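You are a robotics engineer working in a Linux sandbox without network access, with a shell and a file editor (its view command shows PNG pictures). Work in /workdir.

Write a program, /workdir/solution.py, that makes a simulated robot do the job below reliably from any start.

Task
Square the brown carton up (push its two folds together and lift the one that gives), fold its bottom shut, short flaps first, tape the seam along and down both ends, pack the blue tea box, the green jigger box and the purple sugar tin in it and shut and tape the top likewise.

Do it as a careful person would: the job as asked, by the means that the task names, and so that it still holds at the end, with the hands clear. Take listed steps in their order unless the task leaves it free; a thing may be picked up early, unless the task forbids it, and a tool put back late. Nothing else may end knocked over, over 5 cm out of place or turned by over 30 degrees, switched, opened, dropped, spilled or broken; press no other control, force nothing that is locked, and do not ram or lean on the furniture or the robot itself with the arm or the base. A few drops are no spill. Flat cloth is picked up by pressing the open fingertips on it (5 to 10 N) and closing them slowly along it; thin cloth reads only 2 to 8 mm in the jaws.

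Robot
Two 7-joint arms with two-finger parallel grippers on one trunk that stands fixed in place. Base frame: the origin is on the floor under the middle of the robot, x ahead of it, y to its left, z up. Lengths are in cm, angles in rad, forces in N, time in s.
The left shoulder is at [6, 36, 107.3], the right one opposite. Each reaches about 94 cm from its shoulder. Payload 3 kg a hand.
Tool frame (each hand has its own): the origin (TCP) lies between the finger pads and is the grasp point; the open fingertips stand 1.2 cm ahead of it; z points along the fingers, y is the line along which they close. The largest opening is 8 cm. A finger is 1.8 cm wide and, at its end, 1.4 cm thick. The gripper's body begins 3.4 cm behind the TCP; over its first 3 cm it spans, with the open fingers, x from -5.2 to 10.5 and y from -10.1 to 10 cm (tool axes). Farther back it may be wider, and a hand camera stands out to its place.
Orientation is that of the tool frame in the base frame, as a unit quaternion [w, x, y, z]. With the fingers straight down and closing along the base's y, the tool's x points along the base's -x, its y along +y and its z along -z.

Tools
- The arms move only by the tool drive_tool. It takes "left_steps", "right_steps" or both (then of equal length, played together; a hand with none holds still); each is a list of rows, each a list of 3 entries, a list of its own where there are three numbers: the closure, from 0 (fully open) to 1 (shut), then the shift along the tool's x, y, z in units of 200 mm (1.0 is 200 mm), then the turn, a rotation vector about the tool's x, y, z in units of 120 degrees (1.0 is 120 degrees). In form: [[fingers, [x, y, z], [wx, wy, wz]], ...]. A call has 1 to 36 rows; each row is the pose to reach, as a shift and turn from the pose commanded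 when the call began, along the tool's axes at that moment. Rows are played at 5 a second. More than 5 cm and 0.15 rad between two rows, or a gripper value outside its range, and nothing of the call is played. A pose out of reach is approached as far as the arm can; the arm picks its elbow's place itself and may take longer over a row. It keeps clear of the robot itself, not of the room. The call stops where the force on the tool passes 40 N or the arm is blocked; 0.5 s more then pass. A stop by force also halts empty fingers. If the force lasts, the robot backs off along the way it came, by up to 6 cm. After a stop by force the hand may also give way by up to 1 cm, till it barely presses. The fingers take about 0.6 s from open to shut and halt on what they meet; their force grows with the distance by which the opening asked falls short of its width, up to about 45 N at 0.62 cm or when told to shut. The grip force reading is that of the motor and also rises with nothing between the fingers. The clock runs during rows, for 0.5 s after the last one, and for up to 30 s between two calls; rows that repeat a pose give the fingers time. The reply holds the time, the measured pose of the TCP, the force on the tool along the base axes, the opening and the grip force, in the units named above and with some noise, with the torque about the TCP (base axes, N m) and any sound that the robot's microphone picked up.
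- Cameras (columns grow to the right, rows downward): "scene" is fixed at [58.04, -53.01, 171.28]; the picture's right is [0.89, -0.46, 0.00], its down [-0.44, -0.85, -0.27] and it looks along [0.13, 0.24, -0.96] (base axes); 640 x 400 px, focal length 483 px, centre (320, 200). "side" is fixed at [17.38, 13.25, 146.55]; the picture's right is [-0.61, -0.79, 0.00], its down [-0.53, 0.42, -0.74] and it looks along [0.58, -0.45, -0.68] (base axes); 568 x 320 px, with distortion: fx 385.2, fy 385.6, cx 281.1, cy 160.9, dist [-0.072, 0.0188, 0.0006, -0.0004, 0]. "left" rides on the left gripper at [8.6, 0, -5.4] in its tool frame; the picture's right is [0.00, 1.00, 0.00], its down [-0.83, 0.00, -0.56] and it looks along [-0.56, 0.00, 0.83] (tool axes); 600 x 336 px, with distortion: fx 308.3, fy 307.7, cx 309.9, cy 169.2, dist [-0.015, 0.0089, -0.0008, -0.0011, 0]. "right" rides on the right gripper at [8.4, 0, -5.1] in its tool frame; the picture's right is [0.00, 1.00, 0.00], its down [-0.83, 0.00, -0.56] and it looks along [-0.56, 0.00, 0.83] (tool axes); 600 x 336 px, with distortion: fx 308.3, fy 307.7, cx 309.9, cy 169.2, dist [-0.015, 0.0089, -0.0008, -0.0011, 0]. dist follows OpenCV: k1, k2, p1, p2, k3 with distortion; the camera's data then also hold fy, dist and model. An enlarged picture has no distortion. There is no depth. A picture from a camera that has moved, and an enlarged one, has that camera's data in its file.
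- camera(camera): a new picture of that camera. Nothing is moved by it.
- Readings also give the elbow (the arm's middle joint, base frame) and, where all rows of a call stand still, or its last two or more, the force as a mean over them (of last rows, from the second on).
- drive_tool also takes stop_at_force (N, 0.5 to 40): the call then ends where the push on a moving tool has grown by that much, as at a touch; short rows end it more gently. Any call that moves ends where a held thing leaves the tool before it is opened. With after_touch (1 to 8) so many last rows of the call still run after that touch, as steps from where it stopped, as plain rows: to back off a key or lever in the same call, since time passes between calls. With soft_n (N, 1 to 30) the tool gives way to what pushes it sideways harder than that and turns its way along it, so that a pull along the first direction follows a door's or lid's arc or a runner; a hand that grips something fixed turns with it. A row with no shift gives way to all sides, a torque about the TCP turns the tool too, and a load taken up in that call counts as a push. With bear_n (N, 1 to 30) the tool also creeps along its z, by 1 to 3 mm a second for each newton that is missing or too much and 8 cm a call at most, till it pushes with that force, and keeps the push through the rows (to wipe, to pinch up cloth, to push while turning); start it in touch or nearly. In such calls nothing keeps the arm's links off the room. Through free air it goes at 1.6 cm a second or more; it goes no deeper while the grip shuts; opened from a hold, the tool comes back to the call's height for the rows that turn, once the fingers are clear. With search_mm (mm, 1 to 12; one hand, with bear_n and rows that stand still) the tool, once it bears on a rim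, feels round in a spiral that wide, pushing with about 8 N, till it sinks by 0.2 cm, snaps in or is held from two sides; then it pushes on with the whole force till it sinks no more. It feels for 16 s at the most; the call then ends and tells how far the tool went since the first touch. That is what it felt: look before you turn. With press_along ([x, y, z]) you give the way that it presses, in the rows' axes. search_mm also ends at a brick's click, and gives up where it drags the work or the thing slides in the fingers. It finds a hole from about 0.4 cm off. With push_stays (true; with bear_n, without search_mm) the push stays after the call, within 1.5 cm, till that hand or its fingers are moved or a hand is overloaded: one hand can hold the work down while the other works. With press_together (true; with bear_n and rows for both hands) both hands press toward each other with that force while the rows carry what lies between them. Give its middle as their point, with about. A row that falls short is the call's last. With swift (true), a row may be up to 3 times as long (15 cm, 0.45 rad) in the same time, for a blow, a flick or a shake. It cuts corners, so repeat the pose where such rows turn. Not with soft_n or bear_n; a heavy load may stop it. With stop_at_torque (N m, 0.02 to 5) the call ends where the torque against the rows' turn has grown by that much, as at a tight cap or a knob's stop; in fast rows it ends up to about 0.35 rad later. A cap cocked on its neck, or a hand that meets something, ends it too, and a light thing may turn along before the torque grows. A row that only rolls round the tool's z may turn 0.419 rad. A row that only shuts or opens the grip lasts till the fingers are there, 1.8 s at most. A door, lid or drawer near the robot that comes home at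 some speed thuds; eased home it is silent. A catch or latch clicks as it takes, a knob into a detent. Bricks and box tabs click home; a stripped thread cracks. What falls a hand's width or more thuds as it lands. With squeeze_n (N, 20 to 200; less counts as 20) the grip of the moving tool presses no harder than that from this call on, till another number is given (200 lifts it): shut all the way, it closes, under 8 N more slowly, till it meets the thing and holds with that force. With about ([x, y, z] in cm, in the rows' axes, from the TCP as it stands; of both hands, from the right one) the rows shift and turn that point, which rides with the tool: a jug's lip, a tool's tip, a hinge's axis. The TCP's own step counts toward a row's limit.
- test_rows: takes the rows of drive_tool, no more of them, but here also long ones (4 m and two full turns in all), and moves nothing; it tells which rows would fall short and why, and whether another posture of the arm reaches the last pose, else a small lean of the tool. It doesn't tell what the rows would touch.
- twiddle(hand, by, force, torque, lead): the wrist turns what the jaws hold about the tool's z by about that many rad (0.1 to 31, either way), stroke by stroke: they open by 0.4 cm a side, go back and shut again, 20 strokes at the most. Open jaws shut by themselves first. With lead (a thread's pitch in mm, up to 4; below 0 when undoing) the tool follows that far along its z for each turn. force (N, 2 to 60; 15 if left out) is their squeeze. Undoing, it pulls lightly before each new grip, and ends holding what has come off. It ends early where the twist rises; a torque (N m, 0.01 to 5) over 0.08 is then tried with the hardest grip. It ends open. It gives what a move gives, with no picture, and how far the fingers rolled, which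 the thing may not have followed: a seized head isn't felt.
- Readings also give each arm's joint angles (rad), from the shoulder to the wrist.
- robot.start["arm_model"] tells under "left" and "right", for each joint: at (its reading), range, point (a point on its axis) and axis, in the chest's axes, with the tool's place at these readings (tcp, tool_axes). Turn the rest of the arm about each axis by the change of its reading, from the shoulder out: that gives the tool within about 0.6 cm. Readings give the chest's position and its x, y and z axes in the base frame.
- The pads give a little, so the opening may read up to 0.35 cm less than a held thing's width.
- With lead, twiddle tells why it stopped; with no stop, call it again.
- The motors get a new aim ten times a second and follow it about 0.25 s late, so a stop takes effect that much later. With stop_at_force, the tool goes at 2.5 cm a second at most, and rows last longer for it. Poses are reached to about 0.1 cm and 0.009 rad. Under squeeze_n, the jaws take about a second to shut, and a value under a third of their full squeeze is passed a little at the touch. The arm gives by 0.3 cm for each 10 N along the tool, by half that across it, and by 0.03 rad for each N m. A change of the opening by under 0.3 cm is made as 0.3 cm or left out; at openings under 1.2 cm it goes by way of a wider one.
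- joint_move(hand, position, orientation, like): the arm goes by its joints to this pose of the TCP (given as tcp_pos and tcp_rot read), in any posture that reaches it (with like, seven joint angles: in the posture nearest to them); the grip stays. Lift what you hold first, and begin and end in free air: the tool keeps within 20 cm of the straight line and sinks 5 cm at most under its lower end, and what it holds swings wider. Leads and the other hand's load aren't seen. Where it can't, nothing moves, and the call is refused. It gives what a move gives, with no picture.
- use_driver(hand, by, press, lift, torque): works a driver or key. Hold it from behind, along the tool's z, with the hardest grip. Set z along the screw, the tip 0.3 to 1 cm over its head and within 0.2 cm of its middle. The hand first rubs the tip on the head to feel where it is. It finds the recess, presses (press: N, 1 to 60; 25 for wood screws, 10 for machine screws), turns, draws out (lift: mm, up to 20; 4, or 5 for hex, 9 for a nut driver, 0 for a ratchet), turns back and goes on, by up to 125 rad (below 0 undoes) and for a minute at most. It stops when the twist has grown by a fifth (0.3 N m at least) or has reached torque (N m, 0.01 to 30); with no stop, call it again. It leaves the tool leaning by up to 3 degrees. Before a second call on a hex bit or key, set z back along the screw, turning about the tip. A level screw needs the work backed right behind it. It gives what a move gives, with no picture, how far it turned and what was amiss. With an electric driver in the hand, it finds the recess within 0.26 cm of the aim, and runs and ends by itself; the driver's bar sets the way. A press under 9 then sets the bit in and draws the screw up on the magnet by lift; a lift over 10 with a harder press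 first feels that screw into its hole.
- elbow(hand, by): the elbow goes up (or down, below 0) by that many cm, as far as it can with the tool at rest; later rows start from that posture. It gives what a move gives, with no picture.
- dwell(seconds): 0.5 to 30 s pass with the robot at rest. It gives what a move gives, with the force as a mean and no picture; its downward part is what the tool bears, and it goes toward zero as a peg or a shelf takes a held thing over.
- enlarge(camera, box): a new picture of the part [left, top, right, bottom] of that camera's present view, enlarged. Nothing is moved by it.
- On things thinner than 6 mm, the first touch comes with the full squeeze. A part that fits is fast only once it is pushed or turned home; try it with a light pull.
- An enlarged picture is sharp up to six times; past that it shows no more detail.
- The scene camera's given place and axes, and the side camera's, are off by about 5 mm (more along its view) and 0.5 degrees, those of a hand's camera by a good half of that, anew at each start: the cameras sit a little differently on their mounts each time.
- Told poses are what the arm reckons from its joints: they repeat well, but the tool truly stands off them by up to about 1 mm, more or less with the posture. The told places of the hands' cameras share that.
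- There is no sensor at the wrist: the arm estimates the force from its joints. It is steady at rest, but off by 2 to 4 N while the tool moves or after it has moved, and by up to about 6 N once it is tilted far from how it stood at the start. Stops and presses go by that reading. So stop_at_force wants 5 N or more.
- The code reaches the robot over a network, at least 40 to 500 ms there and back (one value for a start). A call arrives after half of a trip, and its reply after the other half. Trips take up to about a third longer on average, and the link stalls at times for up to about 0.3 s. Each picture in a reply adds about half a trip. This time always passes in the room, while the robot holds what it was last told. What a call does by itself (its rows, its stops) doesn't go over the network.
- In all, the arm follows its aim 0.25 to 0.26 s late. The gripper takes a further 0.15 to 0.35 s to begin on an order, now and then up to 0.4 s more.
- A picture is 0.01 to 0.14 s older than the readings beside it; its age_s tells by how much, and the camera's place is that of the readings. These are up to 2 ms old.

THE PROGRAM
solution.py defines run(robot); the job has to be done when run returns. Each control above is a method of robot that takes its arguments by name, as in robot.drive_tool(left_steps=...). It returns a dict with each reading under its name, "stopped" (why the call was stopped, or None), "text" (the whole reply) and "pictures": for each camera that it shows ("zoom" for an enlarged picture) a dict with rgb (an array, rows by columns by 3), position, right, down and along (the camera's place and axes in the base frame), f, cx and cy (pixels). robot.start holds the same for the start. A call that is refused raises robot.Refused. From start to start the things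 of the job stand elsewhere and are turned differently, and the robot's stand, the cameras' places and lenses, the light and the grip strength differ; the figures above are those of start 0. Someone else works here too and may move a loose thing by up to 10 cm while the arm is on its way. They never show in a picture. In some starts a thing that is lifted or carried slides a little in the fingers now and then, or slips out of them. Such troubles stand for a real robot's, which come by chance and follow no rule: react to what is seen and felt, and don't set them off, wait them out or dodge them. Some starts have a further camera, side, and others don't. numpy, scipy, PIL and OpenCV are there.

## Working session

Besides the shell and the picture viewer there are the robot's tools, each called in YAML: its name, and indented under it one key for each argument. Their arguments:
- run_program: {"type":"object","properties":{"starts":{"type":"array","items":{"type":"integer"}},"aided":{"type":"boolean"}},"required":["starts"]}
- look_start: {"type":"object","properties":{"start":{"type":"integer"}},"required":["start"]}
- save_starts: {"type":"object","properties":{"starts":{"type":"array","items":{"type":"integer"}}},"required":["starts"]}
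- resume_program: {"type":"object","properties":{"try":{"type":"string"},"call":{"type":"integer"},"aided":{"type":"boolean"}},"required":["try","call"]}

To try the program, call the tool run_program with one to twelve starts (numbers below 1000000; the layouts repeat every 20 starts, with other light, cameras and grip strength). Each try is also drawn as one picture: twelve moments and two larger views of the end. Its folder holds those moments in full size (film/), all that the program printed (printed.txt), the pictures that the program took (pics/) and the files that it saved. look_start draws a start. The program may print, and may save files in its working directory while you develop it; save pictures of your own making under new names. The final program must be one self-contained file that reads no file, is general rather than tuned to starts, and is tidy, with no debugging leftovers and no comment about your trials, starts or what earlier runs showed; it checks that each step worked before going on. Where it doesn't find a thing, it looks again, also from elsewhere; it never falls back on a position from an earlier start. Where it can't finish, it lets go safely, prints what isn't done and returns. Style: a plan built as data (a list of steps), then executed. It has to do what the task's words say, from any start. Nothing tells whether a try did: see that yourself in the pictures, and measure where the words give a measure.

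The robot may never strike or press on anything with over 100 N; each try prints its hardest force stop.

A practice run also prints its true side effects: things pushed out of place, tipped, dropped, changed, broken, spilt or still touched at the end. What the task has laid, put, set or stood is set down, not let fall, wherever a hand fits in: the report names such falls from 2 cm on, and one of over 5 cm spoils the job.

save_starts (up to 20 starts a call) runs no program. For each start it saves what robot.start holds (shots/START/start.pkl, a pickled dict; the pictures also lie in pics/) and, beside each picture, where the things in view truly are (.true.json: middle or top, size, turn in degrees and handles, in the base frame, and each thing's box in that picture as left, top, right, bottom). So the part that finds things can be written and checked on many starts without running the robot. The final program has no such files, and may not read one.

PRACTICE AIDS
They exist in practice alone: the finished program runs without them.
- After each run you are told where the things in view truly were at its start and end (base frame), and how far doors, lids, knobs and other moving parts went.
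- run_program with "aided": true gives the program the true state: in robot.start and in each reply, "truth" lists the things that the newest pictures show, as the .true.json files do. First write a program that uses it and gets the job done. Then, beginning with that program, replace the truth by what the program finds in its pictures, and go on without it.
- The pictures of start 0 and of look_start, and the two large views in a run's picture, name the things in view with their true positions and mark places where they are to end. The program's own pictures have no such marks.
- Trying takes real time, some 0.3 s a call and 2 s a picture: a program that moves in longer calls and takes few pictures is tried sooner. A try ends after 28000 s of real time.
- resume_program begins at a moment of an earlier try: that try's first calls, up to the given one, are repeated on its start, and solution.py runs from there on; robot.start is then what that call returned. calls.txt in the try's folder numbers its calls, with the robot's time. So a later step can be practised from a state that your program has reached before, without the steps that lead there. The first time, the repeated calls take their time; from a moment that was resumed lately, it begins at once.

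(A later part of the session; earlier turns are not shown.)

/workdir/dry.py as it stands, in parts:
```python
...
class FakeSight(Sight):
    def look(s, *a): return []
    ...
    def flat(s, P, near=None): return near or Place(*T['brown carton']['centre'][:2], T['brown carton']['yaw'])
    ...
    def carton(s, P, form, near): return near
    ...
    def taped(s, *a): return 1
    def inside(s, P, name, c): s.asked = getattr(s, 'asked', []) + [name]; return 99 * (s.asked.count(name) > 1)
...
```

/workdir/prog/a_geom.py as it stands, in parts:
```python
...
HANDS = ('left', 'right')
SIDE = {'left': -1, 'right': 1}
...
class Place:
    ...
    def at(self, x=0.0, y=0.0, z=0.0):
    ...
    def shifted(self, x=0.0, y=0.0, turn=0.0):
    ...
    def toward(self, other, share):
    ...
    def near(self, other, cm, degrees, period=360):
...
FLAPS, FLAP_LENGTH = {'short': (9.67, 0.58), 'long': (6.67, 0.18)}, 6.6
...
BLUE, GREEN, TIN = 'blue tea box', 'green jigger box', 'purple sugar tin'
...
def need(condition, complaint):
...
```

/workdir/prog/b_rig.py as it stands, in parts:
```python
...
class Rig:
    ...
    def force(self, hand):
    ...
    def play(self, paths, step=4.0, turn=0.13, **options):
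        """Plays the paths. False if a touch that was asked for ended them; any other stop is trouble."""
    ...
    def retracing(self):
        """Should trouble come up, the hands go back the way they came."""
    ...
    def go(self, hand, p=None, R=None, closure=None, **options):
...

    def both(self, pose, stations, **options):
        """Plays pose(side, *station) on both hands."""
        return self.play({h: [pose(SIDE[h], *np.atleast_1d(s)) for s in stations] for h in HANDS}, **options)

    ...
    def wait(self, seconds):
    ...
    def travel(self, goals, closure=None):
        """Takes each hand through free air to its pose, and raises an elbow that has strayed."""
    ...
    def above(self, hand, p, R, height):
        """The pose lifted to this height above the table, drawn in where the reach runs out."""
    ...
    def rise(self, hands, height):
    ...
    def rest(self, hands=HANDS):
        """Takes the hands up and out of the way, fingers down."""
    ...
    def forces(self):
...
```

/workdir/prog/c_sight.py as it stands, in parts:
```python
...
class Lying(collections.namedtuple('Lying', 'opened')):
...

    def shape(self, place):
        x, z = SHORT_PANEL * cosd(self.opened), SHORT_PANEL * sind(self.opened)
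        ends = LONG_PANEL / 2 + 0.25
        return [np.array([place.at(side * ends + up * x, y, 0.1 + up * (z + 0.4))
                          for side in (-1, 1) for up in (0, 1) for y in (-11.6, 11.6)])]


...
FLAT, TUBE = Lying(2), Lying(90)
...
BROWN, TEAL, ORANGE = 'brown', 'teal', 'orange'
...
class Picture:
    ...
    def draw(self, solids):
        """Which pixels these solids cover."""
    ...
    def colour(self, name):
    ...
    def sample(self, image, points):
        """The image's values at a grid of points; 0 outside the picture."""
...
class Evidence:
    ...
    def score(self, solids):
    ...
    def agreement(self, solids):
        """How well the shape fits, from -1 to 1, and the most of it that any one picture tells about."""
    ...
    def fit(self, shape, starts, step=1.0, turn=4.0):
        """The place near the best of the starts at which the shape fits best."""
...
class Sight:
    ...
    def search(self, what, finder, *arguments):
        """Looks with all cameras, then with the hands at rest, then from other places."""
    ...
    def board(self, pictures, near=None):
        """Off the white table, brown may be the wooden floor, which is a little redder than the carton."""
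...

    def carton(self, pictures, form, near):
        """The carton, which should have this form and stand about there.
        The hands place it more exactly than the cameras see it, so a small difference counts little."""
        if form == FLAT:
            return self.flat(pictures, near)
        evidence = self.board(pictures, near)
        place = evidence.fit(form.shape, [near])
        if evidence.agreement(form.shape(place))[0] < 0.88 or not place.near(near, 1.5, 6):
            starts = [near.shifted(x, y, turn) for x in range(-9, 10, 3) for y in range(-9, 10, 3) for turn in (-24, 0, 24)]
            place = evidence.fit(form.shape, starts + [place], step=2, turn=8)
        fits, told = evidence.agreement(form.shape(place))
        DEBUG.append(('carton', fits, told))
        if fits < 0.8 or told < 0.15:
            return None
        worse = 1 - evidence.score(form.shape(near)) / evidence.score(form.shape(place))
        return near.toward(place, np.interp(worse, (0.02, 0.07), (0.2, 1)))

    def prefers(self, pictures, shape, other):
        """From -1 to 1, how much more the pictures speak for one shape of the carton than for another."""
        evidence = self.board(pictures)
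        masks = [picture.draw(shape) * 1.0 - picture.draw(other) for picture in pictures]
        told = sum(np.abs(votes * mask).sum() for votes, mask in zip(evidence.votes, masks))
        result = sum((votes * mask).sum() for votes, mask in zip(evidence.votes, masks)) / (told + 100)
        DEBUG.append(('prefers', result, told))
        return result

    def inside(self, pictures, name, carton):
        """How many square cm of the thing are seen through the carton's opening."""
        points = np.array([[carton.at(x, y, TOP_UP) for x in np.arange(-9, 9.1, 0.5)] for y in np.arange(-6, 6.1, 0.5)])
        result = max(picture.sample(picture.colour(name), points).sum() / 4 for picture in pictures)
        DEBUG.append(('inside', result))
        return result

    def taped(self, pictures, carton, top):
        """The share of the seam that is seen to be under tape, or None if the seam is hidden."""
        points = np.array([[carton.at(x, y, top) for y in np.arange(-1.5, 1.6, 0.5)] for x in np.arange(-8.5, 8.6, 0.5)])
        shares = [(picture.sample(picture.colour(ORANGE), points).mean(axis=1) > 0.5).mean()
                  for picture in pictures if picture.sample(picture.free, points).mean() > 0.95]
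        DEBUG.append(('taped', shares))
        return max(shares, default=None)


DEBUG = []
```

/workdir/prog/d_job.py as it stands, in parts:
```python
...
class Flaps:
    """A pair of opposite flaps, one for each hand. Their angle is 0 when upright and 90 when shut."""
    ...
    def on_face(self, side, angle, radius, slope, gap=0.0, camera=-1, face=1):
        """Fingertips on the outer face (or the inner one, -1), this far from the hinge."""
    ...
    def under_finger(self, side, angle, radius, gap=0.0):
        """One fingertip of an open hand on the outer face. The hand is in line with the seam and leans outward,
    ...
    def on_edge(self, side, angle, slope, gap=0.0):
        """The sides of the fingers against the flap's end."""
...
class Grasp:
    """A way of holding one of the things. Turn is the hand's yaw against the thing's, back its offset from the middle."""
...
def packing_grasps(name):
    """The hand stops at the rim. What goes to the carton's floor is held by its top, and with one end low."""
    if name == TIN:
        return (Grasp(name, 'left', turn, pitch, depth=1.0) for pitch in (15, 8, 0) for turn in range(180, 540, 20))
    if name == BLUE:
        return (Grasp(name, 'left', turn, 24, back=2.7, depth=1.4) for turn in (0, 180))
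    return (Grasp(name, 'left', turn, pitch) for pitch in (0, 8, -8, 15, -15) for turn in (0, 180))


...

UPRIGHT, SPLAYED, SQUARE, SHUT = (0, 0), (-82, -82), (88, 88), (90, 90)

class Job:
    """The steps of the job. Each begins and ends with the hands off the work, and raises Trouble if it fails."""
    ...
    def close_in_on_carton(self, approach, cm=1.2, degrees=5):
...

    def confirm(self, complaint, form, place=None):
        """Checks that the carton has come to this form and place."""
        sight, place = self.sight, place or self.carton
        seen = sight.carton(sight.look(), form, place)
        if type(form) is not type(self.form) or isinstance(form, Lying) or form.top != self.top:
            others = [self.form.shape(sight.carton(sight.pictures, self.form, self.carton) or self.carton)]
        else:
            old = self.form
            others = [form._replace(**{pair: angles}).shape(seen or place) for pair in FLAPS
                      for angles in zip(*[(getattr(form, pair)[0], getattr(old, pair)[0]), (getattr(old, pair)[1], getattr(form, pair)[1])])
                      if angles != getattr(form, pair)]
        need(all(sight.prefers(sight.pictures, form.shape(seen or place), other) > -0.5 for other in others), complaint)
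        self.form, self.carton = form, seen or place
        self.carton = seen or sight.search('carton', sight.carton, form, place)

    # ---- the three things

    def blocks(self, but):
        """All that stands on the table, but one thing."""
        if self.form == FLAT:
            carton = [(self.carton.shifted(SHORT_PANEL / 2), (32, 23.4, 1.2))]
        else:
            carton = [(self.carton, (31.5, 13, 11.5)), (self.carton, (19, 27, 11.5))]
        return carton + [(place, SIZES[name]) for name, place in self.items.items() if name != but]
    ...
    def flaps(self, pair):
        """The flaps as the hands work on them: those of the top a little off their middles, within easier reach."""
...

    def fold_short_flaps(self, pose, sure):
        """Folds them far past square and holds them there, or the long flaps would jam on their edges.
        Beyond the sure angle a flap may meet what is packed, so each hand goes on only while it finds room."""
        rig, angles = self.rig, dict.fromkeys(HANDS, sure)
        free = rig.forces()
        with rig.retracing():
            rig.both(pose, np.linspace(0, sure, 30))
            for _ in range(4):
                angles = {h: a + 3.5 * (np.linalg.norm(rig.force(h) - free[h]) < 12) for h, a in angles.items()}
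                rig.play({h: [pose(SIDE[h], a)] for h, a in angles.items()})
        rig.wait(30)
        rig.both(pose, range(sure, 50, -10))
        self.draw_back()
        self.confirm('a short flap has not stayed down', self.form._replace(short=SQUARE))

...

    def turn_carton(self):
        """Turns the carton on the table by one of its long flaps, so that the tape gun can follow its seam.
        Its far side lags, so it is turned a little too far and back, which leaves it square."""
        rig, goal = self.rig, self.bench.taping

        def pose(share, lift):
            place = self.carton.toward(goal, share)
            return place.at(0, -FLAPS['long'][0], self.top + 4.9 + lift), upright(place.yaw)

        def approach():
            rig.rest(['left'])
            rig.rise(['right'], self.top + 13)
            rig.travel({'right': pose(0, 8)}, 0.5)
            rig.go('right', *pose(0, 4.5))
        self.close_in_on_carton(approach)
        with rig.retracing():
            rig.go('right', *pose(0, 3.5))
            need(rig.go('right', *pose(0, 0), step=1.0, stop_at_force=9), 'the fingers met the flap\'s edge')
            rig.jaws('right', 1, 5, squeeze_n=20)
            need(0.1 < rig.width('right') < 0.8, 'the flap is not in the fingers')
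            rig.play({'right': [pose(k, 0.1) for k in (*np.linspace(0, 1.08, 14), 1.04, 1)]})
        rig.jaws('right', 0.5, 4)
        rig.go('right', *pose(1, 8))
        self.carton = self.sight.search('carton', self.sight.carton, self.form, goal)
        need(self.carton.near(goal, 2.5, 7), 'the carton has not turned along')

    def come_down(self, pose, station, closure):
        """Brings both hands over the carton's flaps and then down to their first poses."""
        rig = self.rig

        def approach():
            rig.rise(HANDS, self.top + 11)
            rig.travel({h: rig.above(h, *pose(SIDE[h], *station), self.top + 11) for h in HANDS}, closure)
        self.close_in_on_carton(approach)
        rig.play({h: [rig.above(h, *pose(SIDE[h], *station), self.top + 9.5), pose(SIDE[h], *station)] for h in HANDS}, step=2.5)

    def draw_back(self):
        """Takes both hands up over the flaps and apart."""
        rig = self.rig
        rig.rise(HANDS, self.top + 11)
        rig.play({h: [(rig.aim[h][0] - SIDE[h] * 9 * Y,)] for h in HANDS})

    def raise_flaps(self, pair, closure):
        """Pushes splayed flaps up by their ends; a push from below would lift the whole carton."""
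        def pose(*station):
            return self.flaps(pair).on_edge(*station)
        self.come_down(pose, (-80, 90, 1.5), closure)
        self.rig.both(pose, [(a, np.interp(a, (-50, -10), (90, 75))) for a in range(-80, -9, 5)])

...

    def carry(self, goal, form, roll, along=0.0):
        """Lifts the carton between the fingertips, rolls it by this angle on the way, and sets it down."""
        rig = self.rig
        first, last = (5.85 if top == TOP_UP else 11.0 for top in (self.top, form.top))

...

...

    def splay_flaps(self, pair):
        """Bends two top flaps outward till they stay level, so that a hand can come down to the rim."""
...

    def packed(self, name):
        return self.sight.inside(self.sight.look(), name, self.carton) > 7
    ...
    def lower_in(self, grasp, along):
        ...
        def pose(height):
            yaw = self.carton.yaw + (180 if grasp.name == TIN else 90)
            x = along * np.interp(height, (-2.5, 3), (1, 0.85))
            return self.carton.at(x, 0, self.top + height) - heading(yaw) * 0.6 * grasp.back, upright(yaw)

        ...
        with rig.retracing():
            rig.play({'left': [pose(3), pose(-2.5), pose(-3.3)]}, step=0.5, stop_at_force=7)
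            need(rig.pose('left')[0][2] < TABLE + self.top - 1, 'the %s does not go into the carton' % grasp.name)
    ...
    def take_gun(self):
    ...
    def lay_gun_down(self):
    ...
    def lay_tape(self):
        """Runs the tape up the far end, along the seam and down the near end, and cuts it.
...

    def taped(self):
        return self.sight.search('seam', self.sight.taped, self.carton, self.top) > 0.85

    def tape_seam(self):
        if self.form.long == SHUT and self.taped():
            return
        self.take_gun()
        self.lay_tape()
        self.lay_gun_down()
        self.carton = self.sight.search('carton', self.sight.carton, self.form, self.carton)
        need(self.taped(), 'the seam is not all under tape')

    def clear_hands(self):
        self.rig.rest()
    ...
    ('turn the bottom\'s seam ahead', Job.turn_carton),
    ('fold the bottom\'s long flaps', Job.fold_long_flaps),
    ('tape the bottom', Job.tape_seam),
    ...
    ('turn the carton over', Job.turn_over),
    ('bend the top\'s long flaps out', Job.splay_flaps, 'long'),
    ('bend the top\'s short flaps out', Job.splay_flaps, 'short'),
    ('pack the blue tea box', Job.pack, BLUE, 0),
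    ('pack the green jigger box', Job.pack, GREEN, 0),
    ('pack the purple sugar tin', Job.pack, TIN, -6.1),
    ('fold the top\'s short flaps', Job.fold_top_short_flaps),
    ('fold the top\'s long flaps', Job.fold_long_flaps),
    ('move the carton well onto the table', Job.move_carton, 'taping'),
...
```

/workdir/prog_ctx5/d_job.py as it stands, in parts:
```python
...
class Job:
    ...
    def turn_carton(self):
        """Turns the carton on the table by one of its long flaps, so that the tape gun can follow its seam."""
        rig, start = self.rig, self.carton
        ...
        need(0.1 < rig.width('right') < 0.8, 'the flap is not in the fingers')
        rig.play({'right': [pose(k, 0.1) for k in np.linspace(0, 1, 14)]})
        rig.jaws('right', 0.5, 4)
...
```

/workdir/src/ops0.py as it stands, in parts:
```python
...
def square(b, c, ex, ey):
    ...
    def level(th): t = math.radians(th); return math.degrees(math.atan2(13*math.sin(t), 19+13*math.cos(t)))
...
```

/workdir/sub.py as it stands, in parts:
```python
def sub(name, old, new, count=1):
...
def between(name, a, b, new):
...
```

View /workdir/v/m.png

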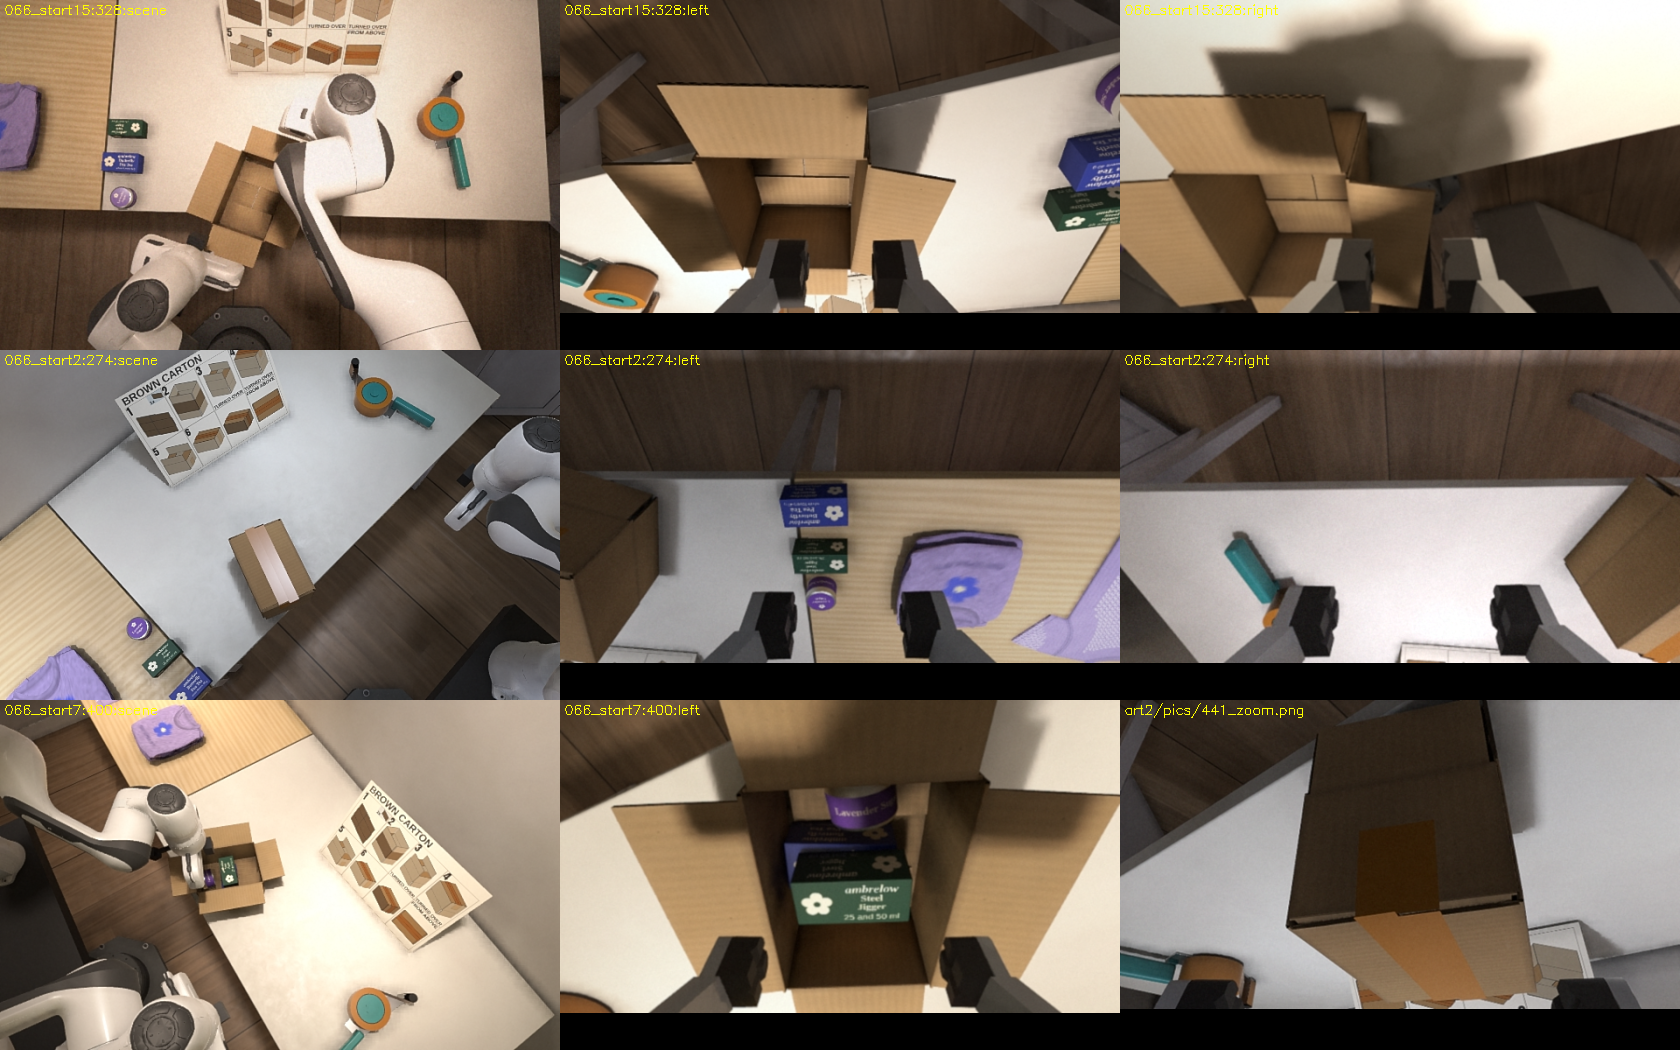

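```bash
cd /workdir && cat sub.py dry.py ds.py dt.py rp.py | cut -c1-220
```

```text
def sub(name, old, new, count=1):
    path = '/workdir/prog/%s.py' % {'a': 'a_geom', 'b': 'b_rig', 'c': 'c_sight', 'd': 'd_job', 'e': 'e_run', 'z': 'z_dev'}[name]
    s = open(path).read()
    assert old in s, (path, old[:70])
    open(path, 'w').write(s.replace(old, new, count))
def between(name, a, b, new):
    path = '/workdir/prog/%s.py' % {'a': 'a_geom', 'b': 'b_rig', 'c': 'c_sight', 'd': 'd_job', 'e': 'e_run', 'z': 'z_dev'}[name]
    s = open(path).read(); i = s.index(a); j = s.index(b, i)
    open(path, 'w').write(s[:i] + new + s[j:])
"""kinematic dry run: python3 dry.py starts..."""
import sys, pickle, copy, time
import lay
G = {}
for n in ('a_geom', 'b_rig', 'c_sight', 'd_job'): exec(compile(open('/workdir/prog/%s.py' % n).read(), n, 'exec'), G)
globals().update({k: v for k, v in G.items() if not k.startswith('__')})
SOFT = ('fingers', 'press on', 'between', 'tape', 'does not go')
def soft_need(c, msg):
    if not c and not any(w in msg for w in SOFT): raise Trouble(msg)
G['need'] = soft_need
BOXES = [((-3.2, 3.2), (-10, 10), (-9.5, -3.4)), ((6.7, 10.5), (-2.1, 2.1), (-7.5, -3.4)), ((-6.5, -3.2), (-2.1, 2.1), (-9, -4.5)), ((-4.5, 4.5), (-4.5, 4.5), (-25, -9.5))]
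PTS = np.array([(x, y, z) for bx, by, bz in BOXES for x in np.linspace(*bx, 3) for y in np.linspace(*by, 5) for z in np.linspace(*bz, 4)])
def boxdist(P):
    return min(np.linalg.norm(np.maximum(np.abs(P - np.mean(b, 1)) - np.diff(b, axis=1)[:, 0] / 2, 0), axis=1).min() for b in BOXES)
class Fake:
    class Refused(Exception): pass
    def __init__(s, k):
        s.start = pickle.load(open('/workdir/shots/%d/start.pkl' % k, 'rb')); s.r = dict(s.start); s.r['stopped'] = None
        chest = np.array(s.start['chest position']); s.arm = {h: Arm(s.start['arm_model'][h], chest) for h in HANDS}
        s.q = {h: np.array(s.start[h + '_joint angles']) for h in HANDS}; s.cmd = {}
        for h in HANDS:
            w, x, y, z = s.start[h + '_tcp_rot']; s.cmd[h] = (np.array(s.start[h + '_tcp_pos']), Rotation.from_quat([x, y, z, w]).as_matrix())
        s.reset(); s.calls = s.rows = 0
    def reset(s): s.worst = (0,); s.gap = (99,); s.wr = (99,); s.low = (99,); s.margin = (9,); s.spare = (99,)
    def dwell(s, seconds): return s.r
    def elbow(s, hand, by):
        A = s.arm[hand]; q = s.q[hand]; p, R = s.cmd[hand]; z0 = A.forward(q)[2][3][2]; s.calls += 1
        for _ in range(80):
            now, _, P, ax = A.forward(q); n = np.linalg.svd(np.vstack([np.cross(ax, now - P).T / 30, ax.T]))[2][-1]
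            c = [A.solve(p, R, q + d * .04 * n, .03) for d in (1, -1)]; c = [(A.forward(k)[2][3][2] * np.sign(by), k) for k, m in c if m < .1]
            if not c: break
            z, k = max(c, key=lambda a: a[0])
            if z < P[3][2] * np.sign(by) + .005 or abs(P[3][2] - z0) > abs(by): break
            q = k
        s.q[hand] = q; s.r[hand + '_joint angles'] = q.tolist(); s.r[hand + '_elbow'] = A.forward(q)[2][3].tolist(); return s.r
    def drive_tool(s, **kw):
        s.calls += 1; base = dict(s.cmd); hs = [h for h in HANDS if h + '_steps' in kw]
        line = [f.f_lineno for f in frames() if f.f_code.co_filename == 'd_job'][0]
        for i in range(len(kw[hs[0] + '_steps'])):
            s.rows += 1
            for h in hs:
                g, d, w = kw[h + '_steps'][i]; p0, R0 = base[h]
                p, R = p0 + R0 @ np.array(d) * 20, R0 @ spin(np.array(w) * math.radians(120)); s.cmd[h] = (p, R); A = s.arm[h]
                s.q[h], m = A.solve(p, R, s.q[h], .03)
                if opt.get('rows') == str(i_step[0]): print('       ', h, np.round(p, 1), np.round(s.q[h], 2), round(m, 1), line)
                s.worst = max(s.worst, (round(float(m), 2), h, line, np.round(s.q[h], 2).tolist())); s.spare = min(s.spare, (round(float(A.spare(p, R)), 1), h, line))
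                mg = np.minimum(s.q[h] - A.low, A.high - s.q[h]); s.margin = min(s.margin, (round(float(mg.min()), 2), h, 'q%d' % (mg.argmin() + 1), line))
                s.low = min(s.low, (round(float((p + PTS @ R.T)[:, 2].min()) - 74, 1), h, line))
                x, y, z, w = Rotation.from_matrix(R).as_quat()
                s.r.update({h + '_tcp_pos': p.tolist(), h + '_tcp_rot': [w, x, y, z], h + '_joint angles': s.q[h].tolist(), h + '_width': 8 * (1 - g), h + '_elbow': A.forward(s.q[h])[2][3].tolist()})
            (pl, Rl), (pr, Rr) = s.cmd['left'], s.cmd['right']
            s.wr = min(s.wr, (round(float(np.linalg.norm(pl - 21 * Rl[:, 2] - pr + 21 * Rr[:, 2])), 1), line))
            if np.linalg.norm(pl - pr) < 45: s.gap = min(s.gap, (round(float(boxdist((pl + PTS @ Rl.T - pr) @ Rr)), 1), line))
        return s.r
def frames():
    f = sys._getframe()
    while f: yield f; f = f.f_back
class FakeSight(Sight):
    def look(s, *a): return []
    def item(s, P, name, near=None):
        if near: return near
        t = T[name]; return Place(*t['centre'][:2], 0 if name == TIN else t['yaw'])
    def gun(s, P, near=None): return near or Place(*GUNS[k % 20], 10)
    def flat(s, P, near=None): return near or Place(*T['brown carton']['centre'][:2], T['brown carton']['yaw'])
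    def table_edge(s, P): return float(opt.get('edge', EDGE.get(k, 52)))
    def carton(s, P, form, near): return near
    def prefers(s, *a): return 1
    def taped(s, *a): return 1
    def inside(s, P, name, c): s.asked = getattr(s, 'asked', []) + [name]; return 99 * (s.asked.count(name) > 1)
GUNS = [(75,-70),(75,-65),(80,-70),(75,-60),(75,-65),(75,-60),(80,-60),(75,-65),(75,-65),(75,-70),(75,-65),(75,-60),(75,-60),(80,-60),(75,-70),(85,-60),(80,-60),(75,-60),(75,-60),(75,-60)]
EDGE = {15: 62.5, 2: 58, 6: 57.5, 13: 57.5, 16: 57}
G['Sight'] = FakeSight; Job.check_hold = lambda s: None; Job.holds_gun = lambda s: s.rig.closure['right'] == 1 and s.held is None
Job.squeeze = lambda s, free: 33 if s.rig.aim['right'][0][2] < 76 else 0
Rig.bear = lambda s, hands, *a, **k: dict.fromkeys(hands, 0.)
take0, set0 = Job.take, Job.set_down
def take(s, name, *a, **k):
    g = take0(s, name, *a, **k); 't' in sys.argv and print('     take', name, s.items[name], g.hand, 'turn', g.turn, 'skew', g.skew, 'pitch', g.pitch, 'roll', g.roll, 'back', g.back, end=' '); return g
def set_down(s, place): 't' in sys.argv and print('->', place); set0(s, place)
Job.take, Job.set_down = take, set_down
i_step = [0]
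opt = dict(a.split('=') for a in sys.argv[1:] if '=' in a)
if 'top' in opt:
    init0 = Bench.__init__
    def init(s, edge):
        init0(s, edge); v = [float(a) for a in opt['top'].split(',')]; s.packing = Place(s.packing.c[0], v[1] if len(v) > 1 else s.packing.c[1], v[0])
    Bench.__init__ = init
for k in [int(a) for a in sys.argv[1:] if a.isdigit()]:
    T = lay.truth(k); r = Fake(k); job = Job(r); print('START', k)
    for i, (words, action, *args) in enumerate(PLAN[:int(opt.get('last', 99)) + 1]):
        r.reset(); t = time.time(); i_step[0] = i
        if i == 2 and 'skip' in opt: pass
        try: action(job, *args)
        except Trouble as e: print('  TROUBLE', i, words, e); break
        F = lambda t: ' '.join(str(v)[:5] if isinstance(v, str) else str(v) for v in t)
        out = [('miss', r.worst, r.worst[0] > .15), ('gap', r.gap, r.gap[0] < .8), ('wrists', r.wr, r.wr[0] < 21.5), ('low', r.low, r.low[0] < .7 and i != 2), ('margin', r.margin, r.margin[0] < .1), ('spare', r.spare, r.
        out = ['%s %s' % (n, F(t)) for n, t, bad in out if bad or 'v' in sys.argv]
        if out: print('  %d %s:' % (i, words[:16]), ' | '.join(out))
        if r.worst[0] > 2: break
    print('  calls', r.calls, 'rows', r.rows)
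"""dataset of carton looks with truth: ds.py RUN... -> ds.pkl (appends)"""
from rp import *
def form_of(l):
    a = {k: float(v) for k, v in re.findall(r'(\w+)=(-?\d+)', l)}
    return a
if __name__ == '__main__':
    D = pickle.load(open('ds.pkl', 'rb')) if os.path.exists('ds.pkl') else {}
    for run in sys.argv[1:]:
        for d in glob.glob('runs/%s*' % run):
            name = os.path.basename(d); lines = open(d + '/sight.txt').read().split('\n'); S = [json.loads(l) for l in open(d + '/states.txt')]; seen = set()
            for i, l in enumerate(lines):
                m = re.match(r'  #(\d+) carton', l)
                if not m or ('err' not in l and 'true' not in l) or m.group(1) in seen: continue
                call = int(m.group(1)); seen.add(m.group(1))
                k = max(j for j, s in enumerate(S) if s['call'] < call)
                confirm = any(x.startswith('  #%d prefers' % call) for x in lines[i:i + 4]) or (k + 1 < len(S) and S[k + 1]['call'] - call < 9 and S[k]['step'] in (7, 19))
                if confirm and k + 1 >= len(S): continue
                form = S[k + confirm]['form']
                t, near, got = truth_at(d, call)
                D[name, call] = (S[k]['step'], form, [*t.c[:2], t.yaw], [*near.c[:2], near.yaw])
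    pickle.dump(D, open('ds.pkl', 'wb')); print(len(D))
"""tests the carton finder on ds.pkl"""
from rp import *
from multiprocessing import Pool
D = pickle.load(open('ds.pkl', 'rb'))
def one(key):
    step, form, t, near = D[key]; form, t = eval(form), Place(*t)
    r, S = replay(*key); out = []
    for dx, dy, da in ((0.4, -0.3, 2), (4, 5, -12)) if 'far' in sys.argv else ((0.4, -0.3, 2),):
        if 'raw' in sys.argv:
            E = S.board(S.pictures, t); p = E.fit(form.shape, [t.shifted(dx, dy, da)]); DEBUG.append((0, *E.agreement(form.shape(p))))
        else: p = S.carton(S.pictures, form, t.shifted(dx, dy, da))
        out += [(p.c - t.c) @ t.ex, (p.c - t.c) @ t.ey, wrap(p.yaw - t.yaw, 180)] if p else [np.nan] * 3
        out += list(DEBUG[-1][1:3])
    return out
if __name__ == '__main__':
    cv2.setNumThreads(1)
    keys = [k for k in D if all(w in k[0] for w in sys.argv[1:] if w[0].isdigit())]
    R = np.array(Pool(os.cpu_count()).map(one, keys))
    for k, o in zip(keys, R):
        bad = not (np.abs(o.reshape(-1, 5)[:, :3]) < (.7, .7, 3)).all()
        if 'v' in sys.argv or bad and 'q' not in sys.argv: print(k, D[k][0], ' '.join('%+.2f' % v for v in o))
    print('rms', np.round(np.sqrt(np.nanmean(R ** 2, 0)), 2), 'max', np.round(np.nanmax(np.abs(R), 0), 2), 'min', np.round(np.nanmin(R, 0)[3:5], 2), 'none', np.isnan(R).any(1).sum(), 'of', len(R))
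"""replay a look: rp.py RUN CALL  (form, place from sight.txt/states.txt)"""
import sys, glob, json, os, re, pickle, copy
from st import *
def pictures_of(d):
    calls = [int(l.split()[0]) for l in open(d + '/calls.txt') if l.split()[-1] in ('camera', 'enlarge') or ' camera' in l and 'refused' not in l]
    files = sorted((f for f in glob.glob(d + '/pics/*.png') if not os.path.basename(f).startswith('000')), key=lambda f: int(os.path.basename(f).split('_')[0]))
    return dict(zip(calls[::-1], files[::-1]))
class Replay:
    class Refused(Exception): pass
    def __init__(s, run, call):
        s.d = d = glob.glob('/workdir/runs/%s*' % run)[0]; k = int(d.split('start')[-1])
        s.start = dict(pickle.load(open('/workdir/shots/%d/start.pkl' % (k % 20), 'rb')))
        for j in map(json.loads, open(d + '/log.txt')):
            if j['n'] <= call: s.start.update({a: b for a, b in j.items() if a.startswith(HANDS)})
        P = pictures_of(d); s.pics = {}
        for c in range(call, call - 4, -1):
            if c in P:
                cam = P[c].split('_')[-1][:-4]
                if cam in s.pics: break
                s.pics[cam] = dict(json.load(open(P[c][:-4] + '.json')), rgb=cv2.imread(P[c])[..., ::-1].copy())
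                if cam == 'scene': break
        S = [json.loads(l) for l in open(d + '/states.txt')]
        s.state = [j for j in S if j['call'] < call][-1]
        s.white = {c: v and np.array(v) for c, v in S[-1]['white'].items()}
    def camera(s, camera):
        if camera not in s.pics: raise s.Refused()
        return dict(s.start, pictures={camera: s.pics[camera]})
def replay(run, call):
    r = Replay(run, call); S = Sight(Rig(r)); S.white = dict(r.white); S.edge = r.state['edge']; S.look(); return r, S
def outline(im, P, solids, col):
    for s in solids:
        m = P.draw([s]).astype(np.uint8); cv2.drawContours(im, cv2.findContours(m, cv2.RETR_LIST, cv2.CHAIN_APPROX_NONE)[0], -1, col, 1)
def show(r, S, shapes, votes=None):
    ims = []; E = votes or S.board(S.pictures, Place(67,-9,0))
    for cam, P, v in zip([c for c in S.white], S.pictures, E.votes):
        im = r.pics[cam]['rgb'][..., ::-1].astype(np.float32) * .75
        im[..., 1] += 90 * np.maximum(v, 0); im[..., 2] += 90 * np.maximum(-v, 0); im[..., 0] += 70 * ~P.free
        im = np.ascontiguousarray(np.clip(im, 0, 255).astype(np.uint8))
        for sh, col in zip(shapes, ((0, 255, 255), (255, 0, 255))): outline(im, P, sh, col)
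        ims.append(im)
    return ims
def truth_at(d, call):
    for l in open(d + '/sight.txt'):
        if l.startswith('  #%d carton' % call):
            p = [float(v) for v in re.search(r'\(([-\d.]+), ([-\d.]+), ([-\d.]+) deg', l).groups()]
            e = re.search(r'err (\S+) (\S+) (\S+)', l); k = re.search(r'reck (\S+) (\S+) (\S+)', l)
            t = np.array(p) - ([float(v) for v in e.groups()] if e else 0)
            return Place(*t), Place(*(t + ([float(v) for v in k.groups()] if k else 0))), Place(*p)
if __name__ == '__main__':
    ims = []
    for a in sys.argv[1:]:
        run, call, *form = a.split(':'); r, S = replay(run, int(call)); form = eval(form[0] if form else r.state['form'])
        t, near, got = truth_at(r.d, int(call)); E = S.board(S.pictures)
        print(a, t, got, [int(v[P.draw(form.shape(t))].sum()) for P, v in zip(E.pictures, E.votes)], [int(v[P.draw(form.shape(got))].sum()) for P, v in zip(E.pictures, E.votes)])
        ims += show(r, S, [form.shape(t), form.shape(got)])
    mont(ims, 'v/m.png', 4, 480, [''] * len(ims))
```

```bash
cd /workdir && cp -r prog prog_ctx8 && python3 - <<'E'
from sub import *
sub('b', '''    def both(self, pose, stations, **options):
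        """Plays pose(side, *station) on both hands."""
        return self.play({h: [pose(SIDE[h], *np.atleast_1d(s)) for s in stations] for h in HANDS}, **options)''',
'''    def both(self, pose, stations, hands=HANDS, **options):
        """Plays pose(side, *station) on both hands, or on those named."""
        return self.play({h: [pose(SIDE[h], *np.atleast_1d(s)) for s in stations] for h in hands}, **options)''')
between('d', '    def raise_flaps(self', '    def carry(self', '''    def raise_flaps(self, pair, hands=HANDS):
        """Pushes splayed flaps up by their ends; a push from below would lift the whole carton."""
        self.rig.both(self.flaps(pair).on_edge, [(a, np.interp(a, (-50, -10), (90, 75))) for a in range(-80, -9, 5)], hands)

    def fold_top_short_flaps(self):
        def pose(side, angle):
            return self.flaps('short').on_face(side, angle, np.interp(angle, (0, 45, 90, 130, 159), (4.6, 4, 3, 2.8, 3.2)), 72)
        self.come_down(lambda side: self.flaps('short').on_edge(side, -80, 90, 1.5), 0.7)
        self.raise_flaps('short')
        self.fold_short_flaps(pose, 120, 148)

    def on_long_flap(self, side, angle, gap=0):
        radius, slope = np.interp(angle, (0, 45, 90), (5.3, 4.5, 3.1)), np.interp(angle, (0, 60), (72, 50))
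        return self.flaps('long').on_face(side, angle, radius, slope, gap)

    def press_long_flaps(self, hands):
        rig, free = self.rig, self.rig.forces()
        for first in (0, 35, 70):
            rig.both(self.on_long_flap, range(first, min(first + 31, 96), 5), hands)
            need(all(np.linalg.norm(rig.force(h) - free[h]) < 25 for h in hands), 'a long flap is jammed')

    def leave_long_flaps(self, resting):
        self.rig.wait(10)
        self.rig.both(self.on_long_flap, range(90, 20, -10))
        self.draw_back()
        self.confirm('a long flap has not stayed folded', self.form._replace(long=(resting, resting)))

    def fold_bottom_long_flaps(self):
        self.come_down(lambda side: self.on_long_flap(side, 0, 2), 0.1)
        with self.rig.retracing():
            self.press_long_flaps(HANDS)
        self.leave_long_flaps(53)

    def fold_top_long_flaps(self):
        """The left hand holds both short flaps down till the first long flap lies over them."""
        rig = self.rig

        def on_short_flaps(lift):
            return Flaps(self.carton, self.top, 'long').on_face(-1, 90, 2.0, 70, lift - 0.45)

        def beside(side):
            return self.flaps('long').on_edge(side, -80, 90, 1.5)
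        self.come_down(lambda side: beside(side) if side > 0 else on_short_flaps(5), 0)
        with rig.retracing():
            rig.go('left', *on_short_flaps(0), step=0.5)
            self.raise_flaps('long', ['right'])
            self.press_long_flaps(['right'])
            rig.play({'left': [on_short_flaps(6), rig.above('left', *beside(-1), self.top + 7), beside(-1)]}, step=2.5)
            self.raise_flaps('long', ['left'])
            self.press_long_flaps(['left'])
        self.leave_long_flaps(39)

''')
between('d', '    def come_down(self', '    def draw_back', '''    def come_down(self, pose, closure):
        """Brings both hands over the carton's flaps and then down to their first poses."""
        rig = self.rig

        def approach():
            rig.rise(HANDS, self.top + 11)
            rig.travel({h: rig.above(h, *pose(SIDE[h]), self.top + 11) for h in HANDS}, closure)
        self.close_in_on_carton(approach)
        rig.play({h: [rig.above(h, *pose(SIDE[h]), self.top + 9.5), pose(SIDE[h])] for h in HANDS}, step=2.5)

''')
between('d', '    def fold_short_flaps(self', '    def turn_carton', '''    def fold_short_flaps(self, pose, sure, deepest):
        """Folds them far past square and holds them there, so that they spring back to about level.
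        Beyond the sure angle a flap may meet what is packed, so each hand goes on only while it finds room."""
        rig, angles = self.rig, dict.fromkeys(HANDS, sure)
        free = rig.forces()
        with rig.retracing():
            rig.both(pose, np.linspace(0, sure, 30))
            for _ in range((deepest - sure) // 4):
                angles = {h: a + 4 * (np.linalg.norm(rig.force(h) - free[h]) < 12) for h, a in angles.items()}
                rig.play({h: [pose(SIDE[h], a)] for h, a in angles.items()})
        rig.wait(15)
        rig.both(pose, range(sure, 30, -10))
        self.draw_back()
        self.confirm('a short flap has not stayed down', self.form._replace(short=SQUARE))

    def fold_bottom_short_flaps(self):
        def pose(side, angle, gap=0):
            radius = np.interp(angle, (0, 45, 90, 120, 159), (4.5, 3.8, 2.5, 2.7, 4.1))
            return self.flaps('short').under_finger(side, angle, radius, gap)
        self.come_down(lambda side: pose(side, 0, 2), 0)
        self.fold_short_flaps(pose, 141, 153)

''')
sub('d', '''so that the tape gun can follow its seam.
        Its far side lags, so it is turned a little too far and back, which leaves it square."""''', '''so that the tape gun can follow its seam."""''')
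sub('d', "(*np.linspace(0, 1.08, 14), 1.04, 1)", "np.linspace(0, 1, 14)")
between('d', '    def splay_flaps(self', '    def packed', '''    def splay_flaps(self, pair, bend):
        """Bends two top flaps outward till they stay about level, so that a hand can come down to the rim."""
        rig = self.rig

        def pose(side, angle, gap=0):
            slope = np.interp(angle, (0, 90), (84, 88) if pair == 'short' and side > 0 else (72, 85))
            radius = np.interp(angle, (0, 60, 90, 140), (5, 4.4, 3.5, 3))
            return self.flaps(pair).on_face(side, -angle, radius, slope, gap, face=-1)
        self.come_down(lambda side: pose(side, 0, 0.8), 0.7 if pair == 'short' else 0.5)
        with rig.retracing():
            rig.both(pose, range(0, bend + 1, 5))
        rig.wait(10)
        rig.both(pose, range(bend - 10, 45, -10))
        self.draw_back()
        self.confirm('a %s flap has not stayed out' % pair, self.form._replace(**{pair: SPLAYED}))

''')
sub('d', "Job.splay_flaps, 'long')", "Job.splay_flaps, 'long', 135)")
sub('d', "Job.splay_flaps, 'short')", "Job.splay_flaps, 'short', 145)")
sub('d', "('fold the bottom\\'s long flaps', Job.fold_long_flaps)", "('fold the bottom\\'s long flaps', Job.fold_bottom_long_flaps)")
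sub('d', "('fold the top\\'s long flaps', Job.fold_long_flaps)", "('fold the top\\'s long flaps', Job.fold_top_long_flaps)")
sub('d', "(0, 0), (-82, -82), (88, 88)", "(0, 0), (-80, -80), (88, 88)")
sub('d', "Job.pack, BLUE, 0)", "Job.pack, BLUE, 0.6)")
sub('d', "Job.pack, TIN, -6.1)", "Job.pack, TIN, -5.75)")
sub('d', "(Grasp(name, 'left', turn, pitch, depth=1.0) for pitch in (15, 8, 0) for turn in range(180, 540, 20))", "(Grasp(name, 'left', turn, depth=0.8) for turn in range(180, 540, 20))")
sub('d', '''            x = along * np.interp(height, (-2.5, 3), (1, 0.85))
            return self.carton.at(x, 0, self.top + height)''', '''            return self.carton.at(along, 0, self.top + height)''')
sub('d', "[pose(3), pose(-2.5), pose(-3.3)]", "[pose(3), pose(-3.35)]")
between('d', '    def confirm(self', '    # ---- the three things', '''    def confirm(self, complaint, form, place=None):
        """Checks that the carton has come to this form and place."""
        place = place or self.carton
        if not self.looks_like(form, place):
            self.rig.rest()
            need(self.looks_like(form, place), complaint)
        self.form, self.carton = form, place
        self.carton = self.sight.carton(self.sight.pictures, form, place) or self.sight.search('carton', self.sight.carton, form, place)

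    def looks_like(self, form, place):
        """Whether the pictures speak no more for the carton's old form, or for any one flap's old angle."""
        sight, old = self.sight, self.form
        place = sight.carton(sight.look(), form, place) or place
        if isinstance(old, Standing) and old.top == form.top and old != form:
            others = [form.with_flap(pair, k, angle).shape(place) for pair in FLAPS
                      for k, angle in enumerate(getattr(old, pair)) if angle != getattr(form, pair)[k]]
        else:
            others = [old.shape(sight.carton(sight.pictures, old, self.carton) or self.carton)] * (old != form)
        return all(sight.prefers(sight.pictures, place, form.shape(place), other) > -0.4 for other in others)

''')
sub('c', '''    def shape(self, place):
        xs, ys, foot''', '''    def with_flap(self, pair, which, angle):
        angles = list(getattr(self, pair))
        angles[which] = angle
        return self._replace(**{pair: tuple(angles)})

    def shape(self, place):
        xs, ys, foot''')
between('c', '    def carton(self, pictures', '    def inside(self', '''    def carton(self, pictures, form, near):
        """The carton, which should have this form and stand about there.
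        The hands place it more exactly than the cameras see it, so a small difference counts little."""
        if form == FLAT:
            return self.flat(pictures, near)
        evidence = self.board(pictures, near)
        place = evidence.fit(form.shape, [near])
        if isinstance(form, Standing) and evidence.agreement(form.shape(place))[0] < 0.88:
            for _ in range(2):
                form = self.with_flaps_as_seen(evidence, form, place)
                place = evidence.fit(form.shape, [near, place])
        if evidence.agreement(form.shape(place))[0] < 0.88 or not place.near(near, 1.5, 6):
            starts = [near.shifted(x, y, turn) for x in range(-9, 10, 3) for y in range(-9, 10, 3) for turn in (-24, 0, 24)]
            place = evidence.fit(form.shape, starts + [place], step=2, turn=8)
        fits, told = evidence.agreement(form.shape(place))
        DEBUG.append(('carton', fits, told))
        if fits < 0.8 or told < 0.15:
            return None
        worse = 1 - evidence.score(form.shape(near)) / evidence.score(form.shape(place))
        return near.toward(place, np.interp(worse, (0.02, 0.07), (0.2, 1)))

    @staticmethod
    def with_flaps_as_seen(evidence, form, place):
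        for pair, which in itertools.product(FLAPS, (0, 1)):
            forms = [form] + [form.with_flap(pair, which, angle) for angle in range(-80, 81, 20)]
            form = max(forms, key=lambda f: evidence.score(f.shape(place)))
        return form

    def prefers(self, pictures, place, shape, other):
        """From -1 to 1, how much more the pictures speak for one shape of the carton than for another."""
        evidence = self.board(pictures, place)
        votes = [weight * votes * (picture.draw(shape) * 1.0 - picture.draw(other))
                 for picture, votes, weight in zip(pictures, evidence.votes, evidence.weights)]
        told = sum(np.abs(v).sum() for v in votes)
        result = sum(v.sum() for v in votes) / (told + 200)
        DEBUG.append(('prefers', result, told))
        return result

''')
between('c', '    def taped(self, pictures', '\n\nDEBUG = []', '''    def taped(self, pictures, carton, top):
        """True if a picture shows tape all along the seam, else None: it may be hidden or glare."""
        points = np.array([[carton.at(x, y, top) for y in np.arange(-1.5, 1.6, 0.5)] for x in np.arange(-8.5, 8.6, 0.5)])
        shares = [(picture.sample(picture.colour(ORANGE), points).mean(axis=1) > 0.5).mean() for picture in pictures]
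        DEBUG.append(('taped', shares))
        return max(shares) > 0.85 or None
''')
between('d', '    def taped(self):', '    def clear_hands', '''    def tape_seam(self):
        sight = self.sight
        if self.form.long != SHUT or not sight.taped(sight.look(), self.carton, self.top):
            self.take_gun()
            self.lay_tape()
            self.lay_gun_down()
        self.carton = sight.search('carton', sight.carton, self.form, self.carton)
        sight.search('tape on the seam', sight.taped, self.carton, self.top)

''')
E
python3 dry.py 7 15 2 11 2>&1 | cut -c1-200; python3 dry.py 15 v | grep -E "^  17"; python3 ds.py 066
```

```text
START 7
  calls 270 rows 2380
START 15
  calls 313 rows 2865
START 2
  calls 291 rows 2602
START 11
  calls 292 rows 2556
  17 fold the top's l: miss 0.03 right 491 [0.19, 0.37, 0.09, 2.21, -0.06, 0.57, -0.91] | gap 1.4 536 | wrists 23.6 479 | low 7.6 left 507 | margin 0.8 right q4 481 | spare 5.9 right 479
150
```

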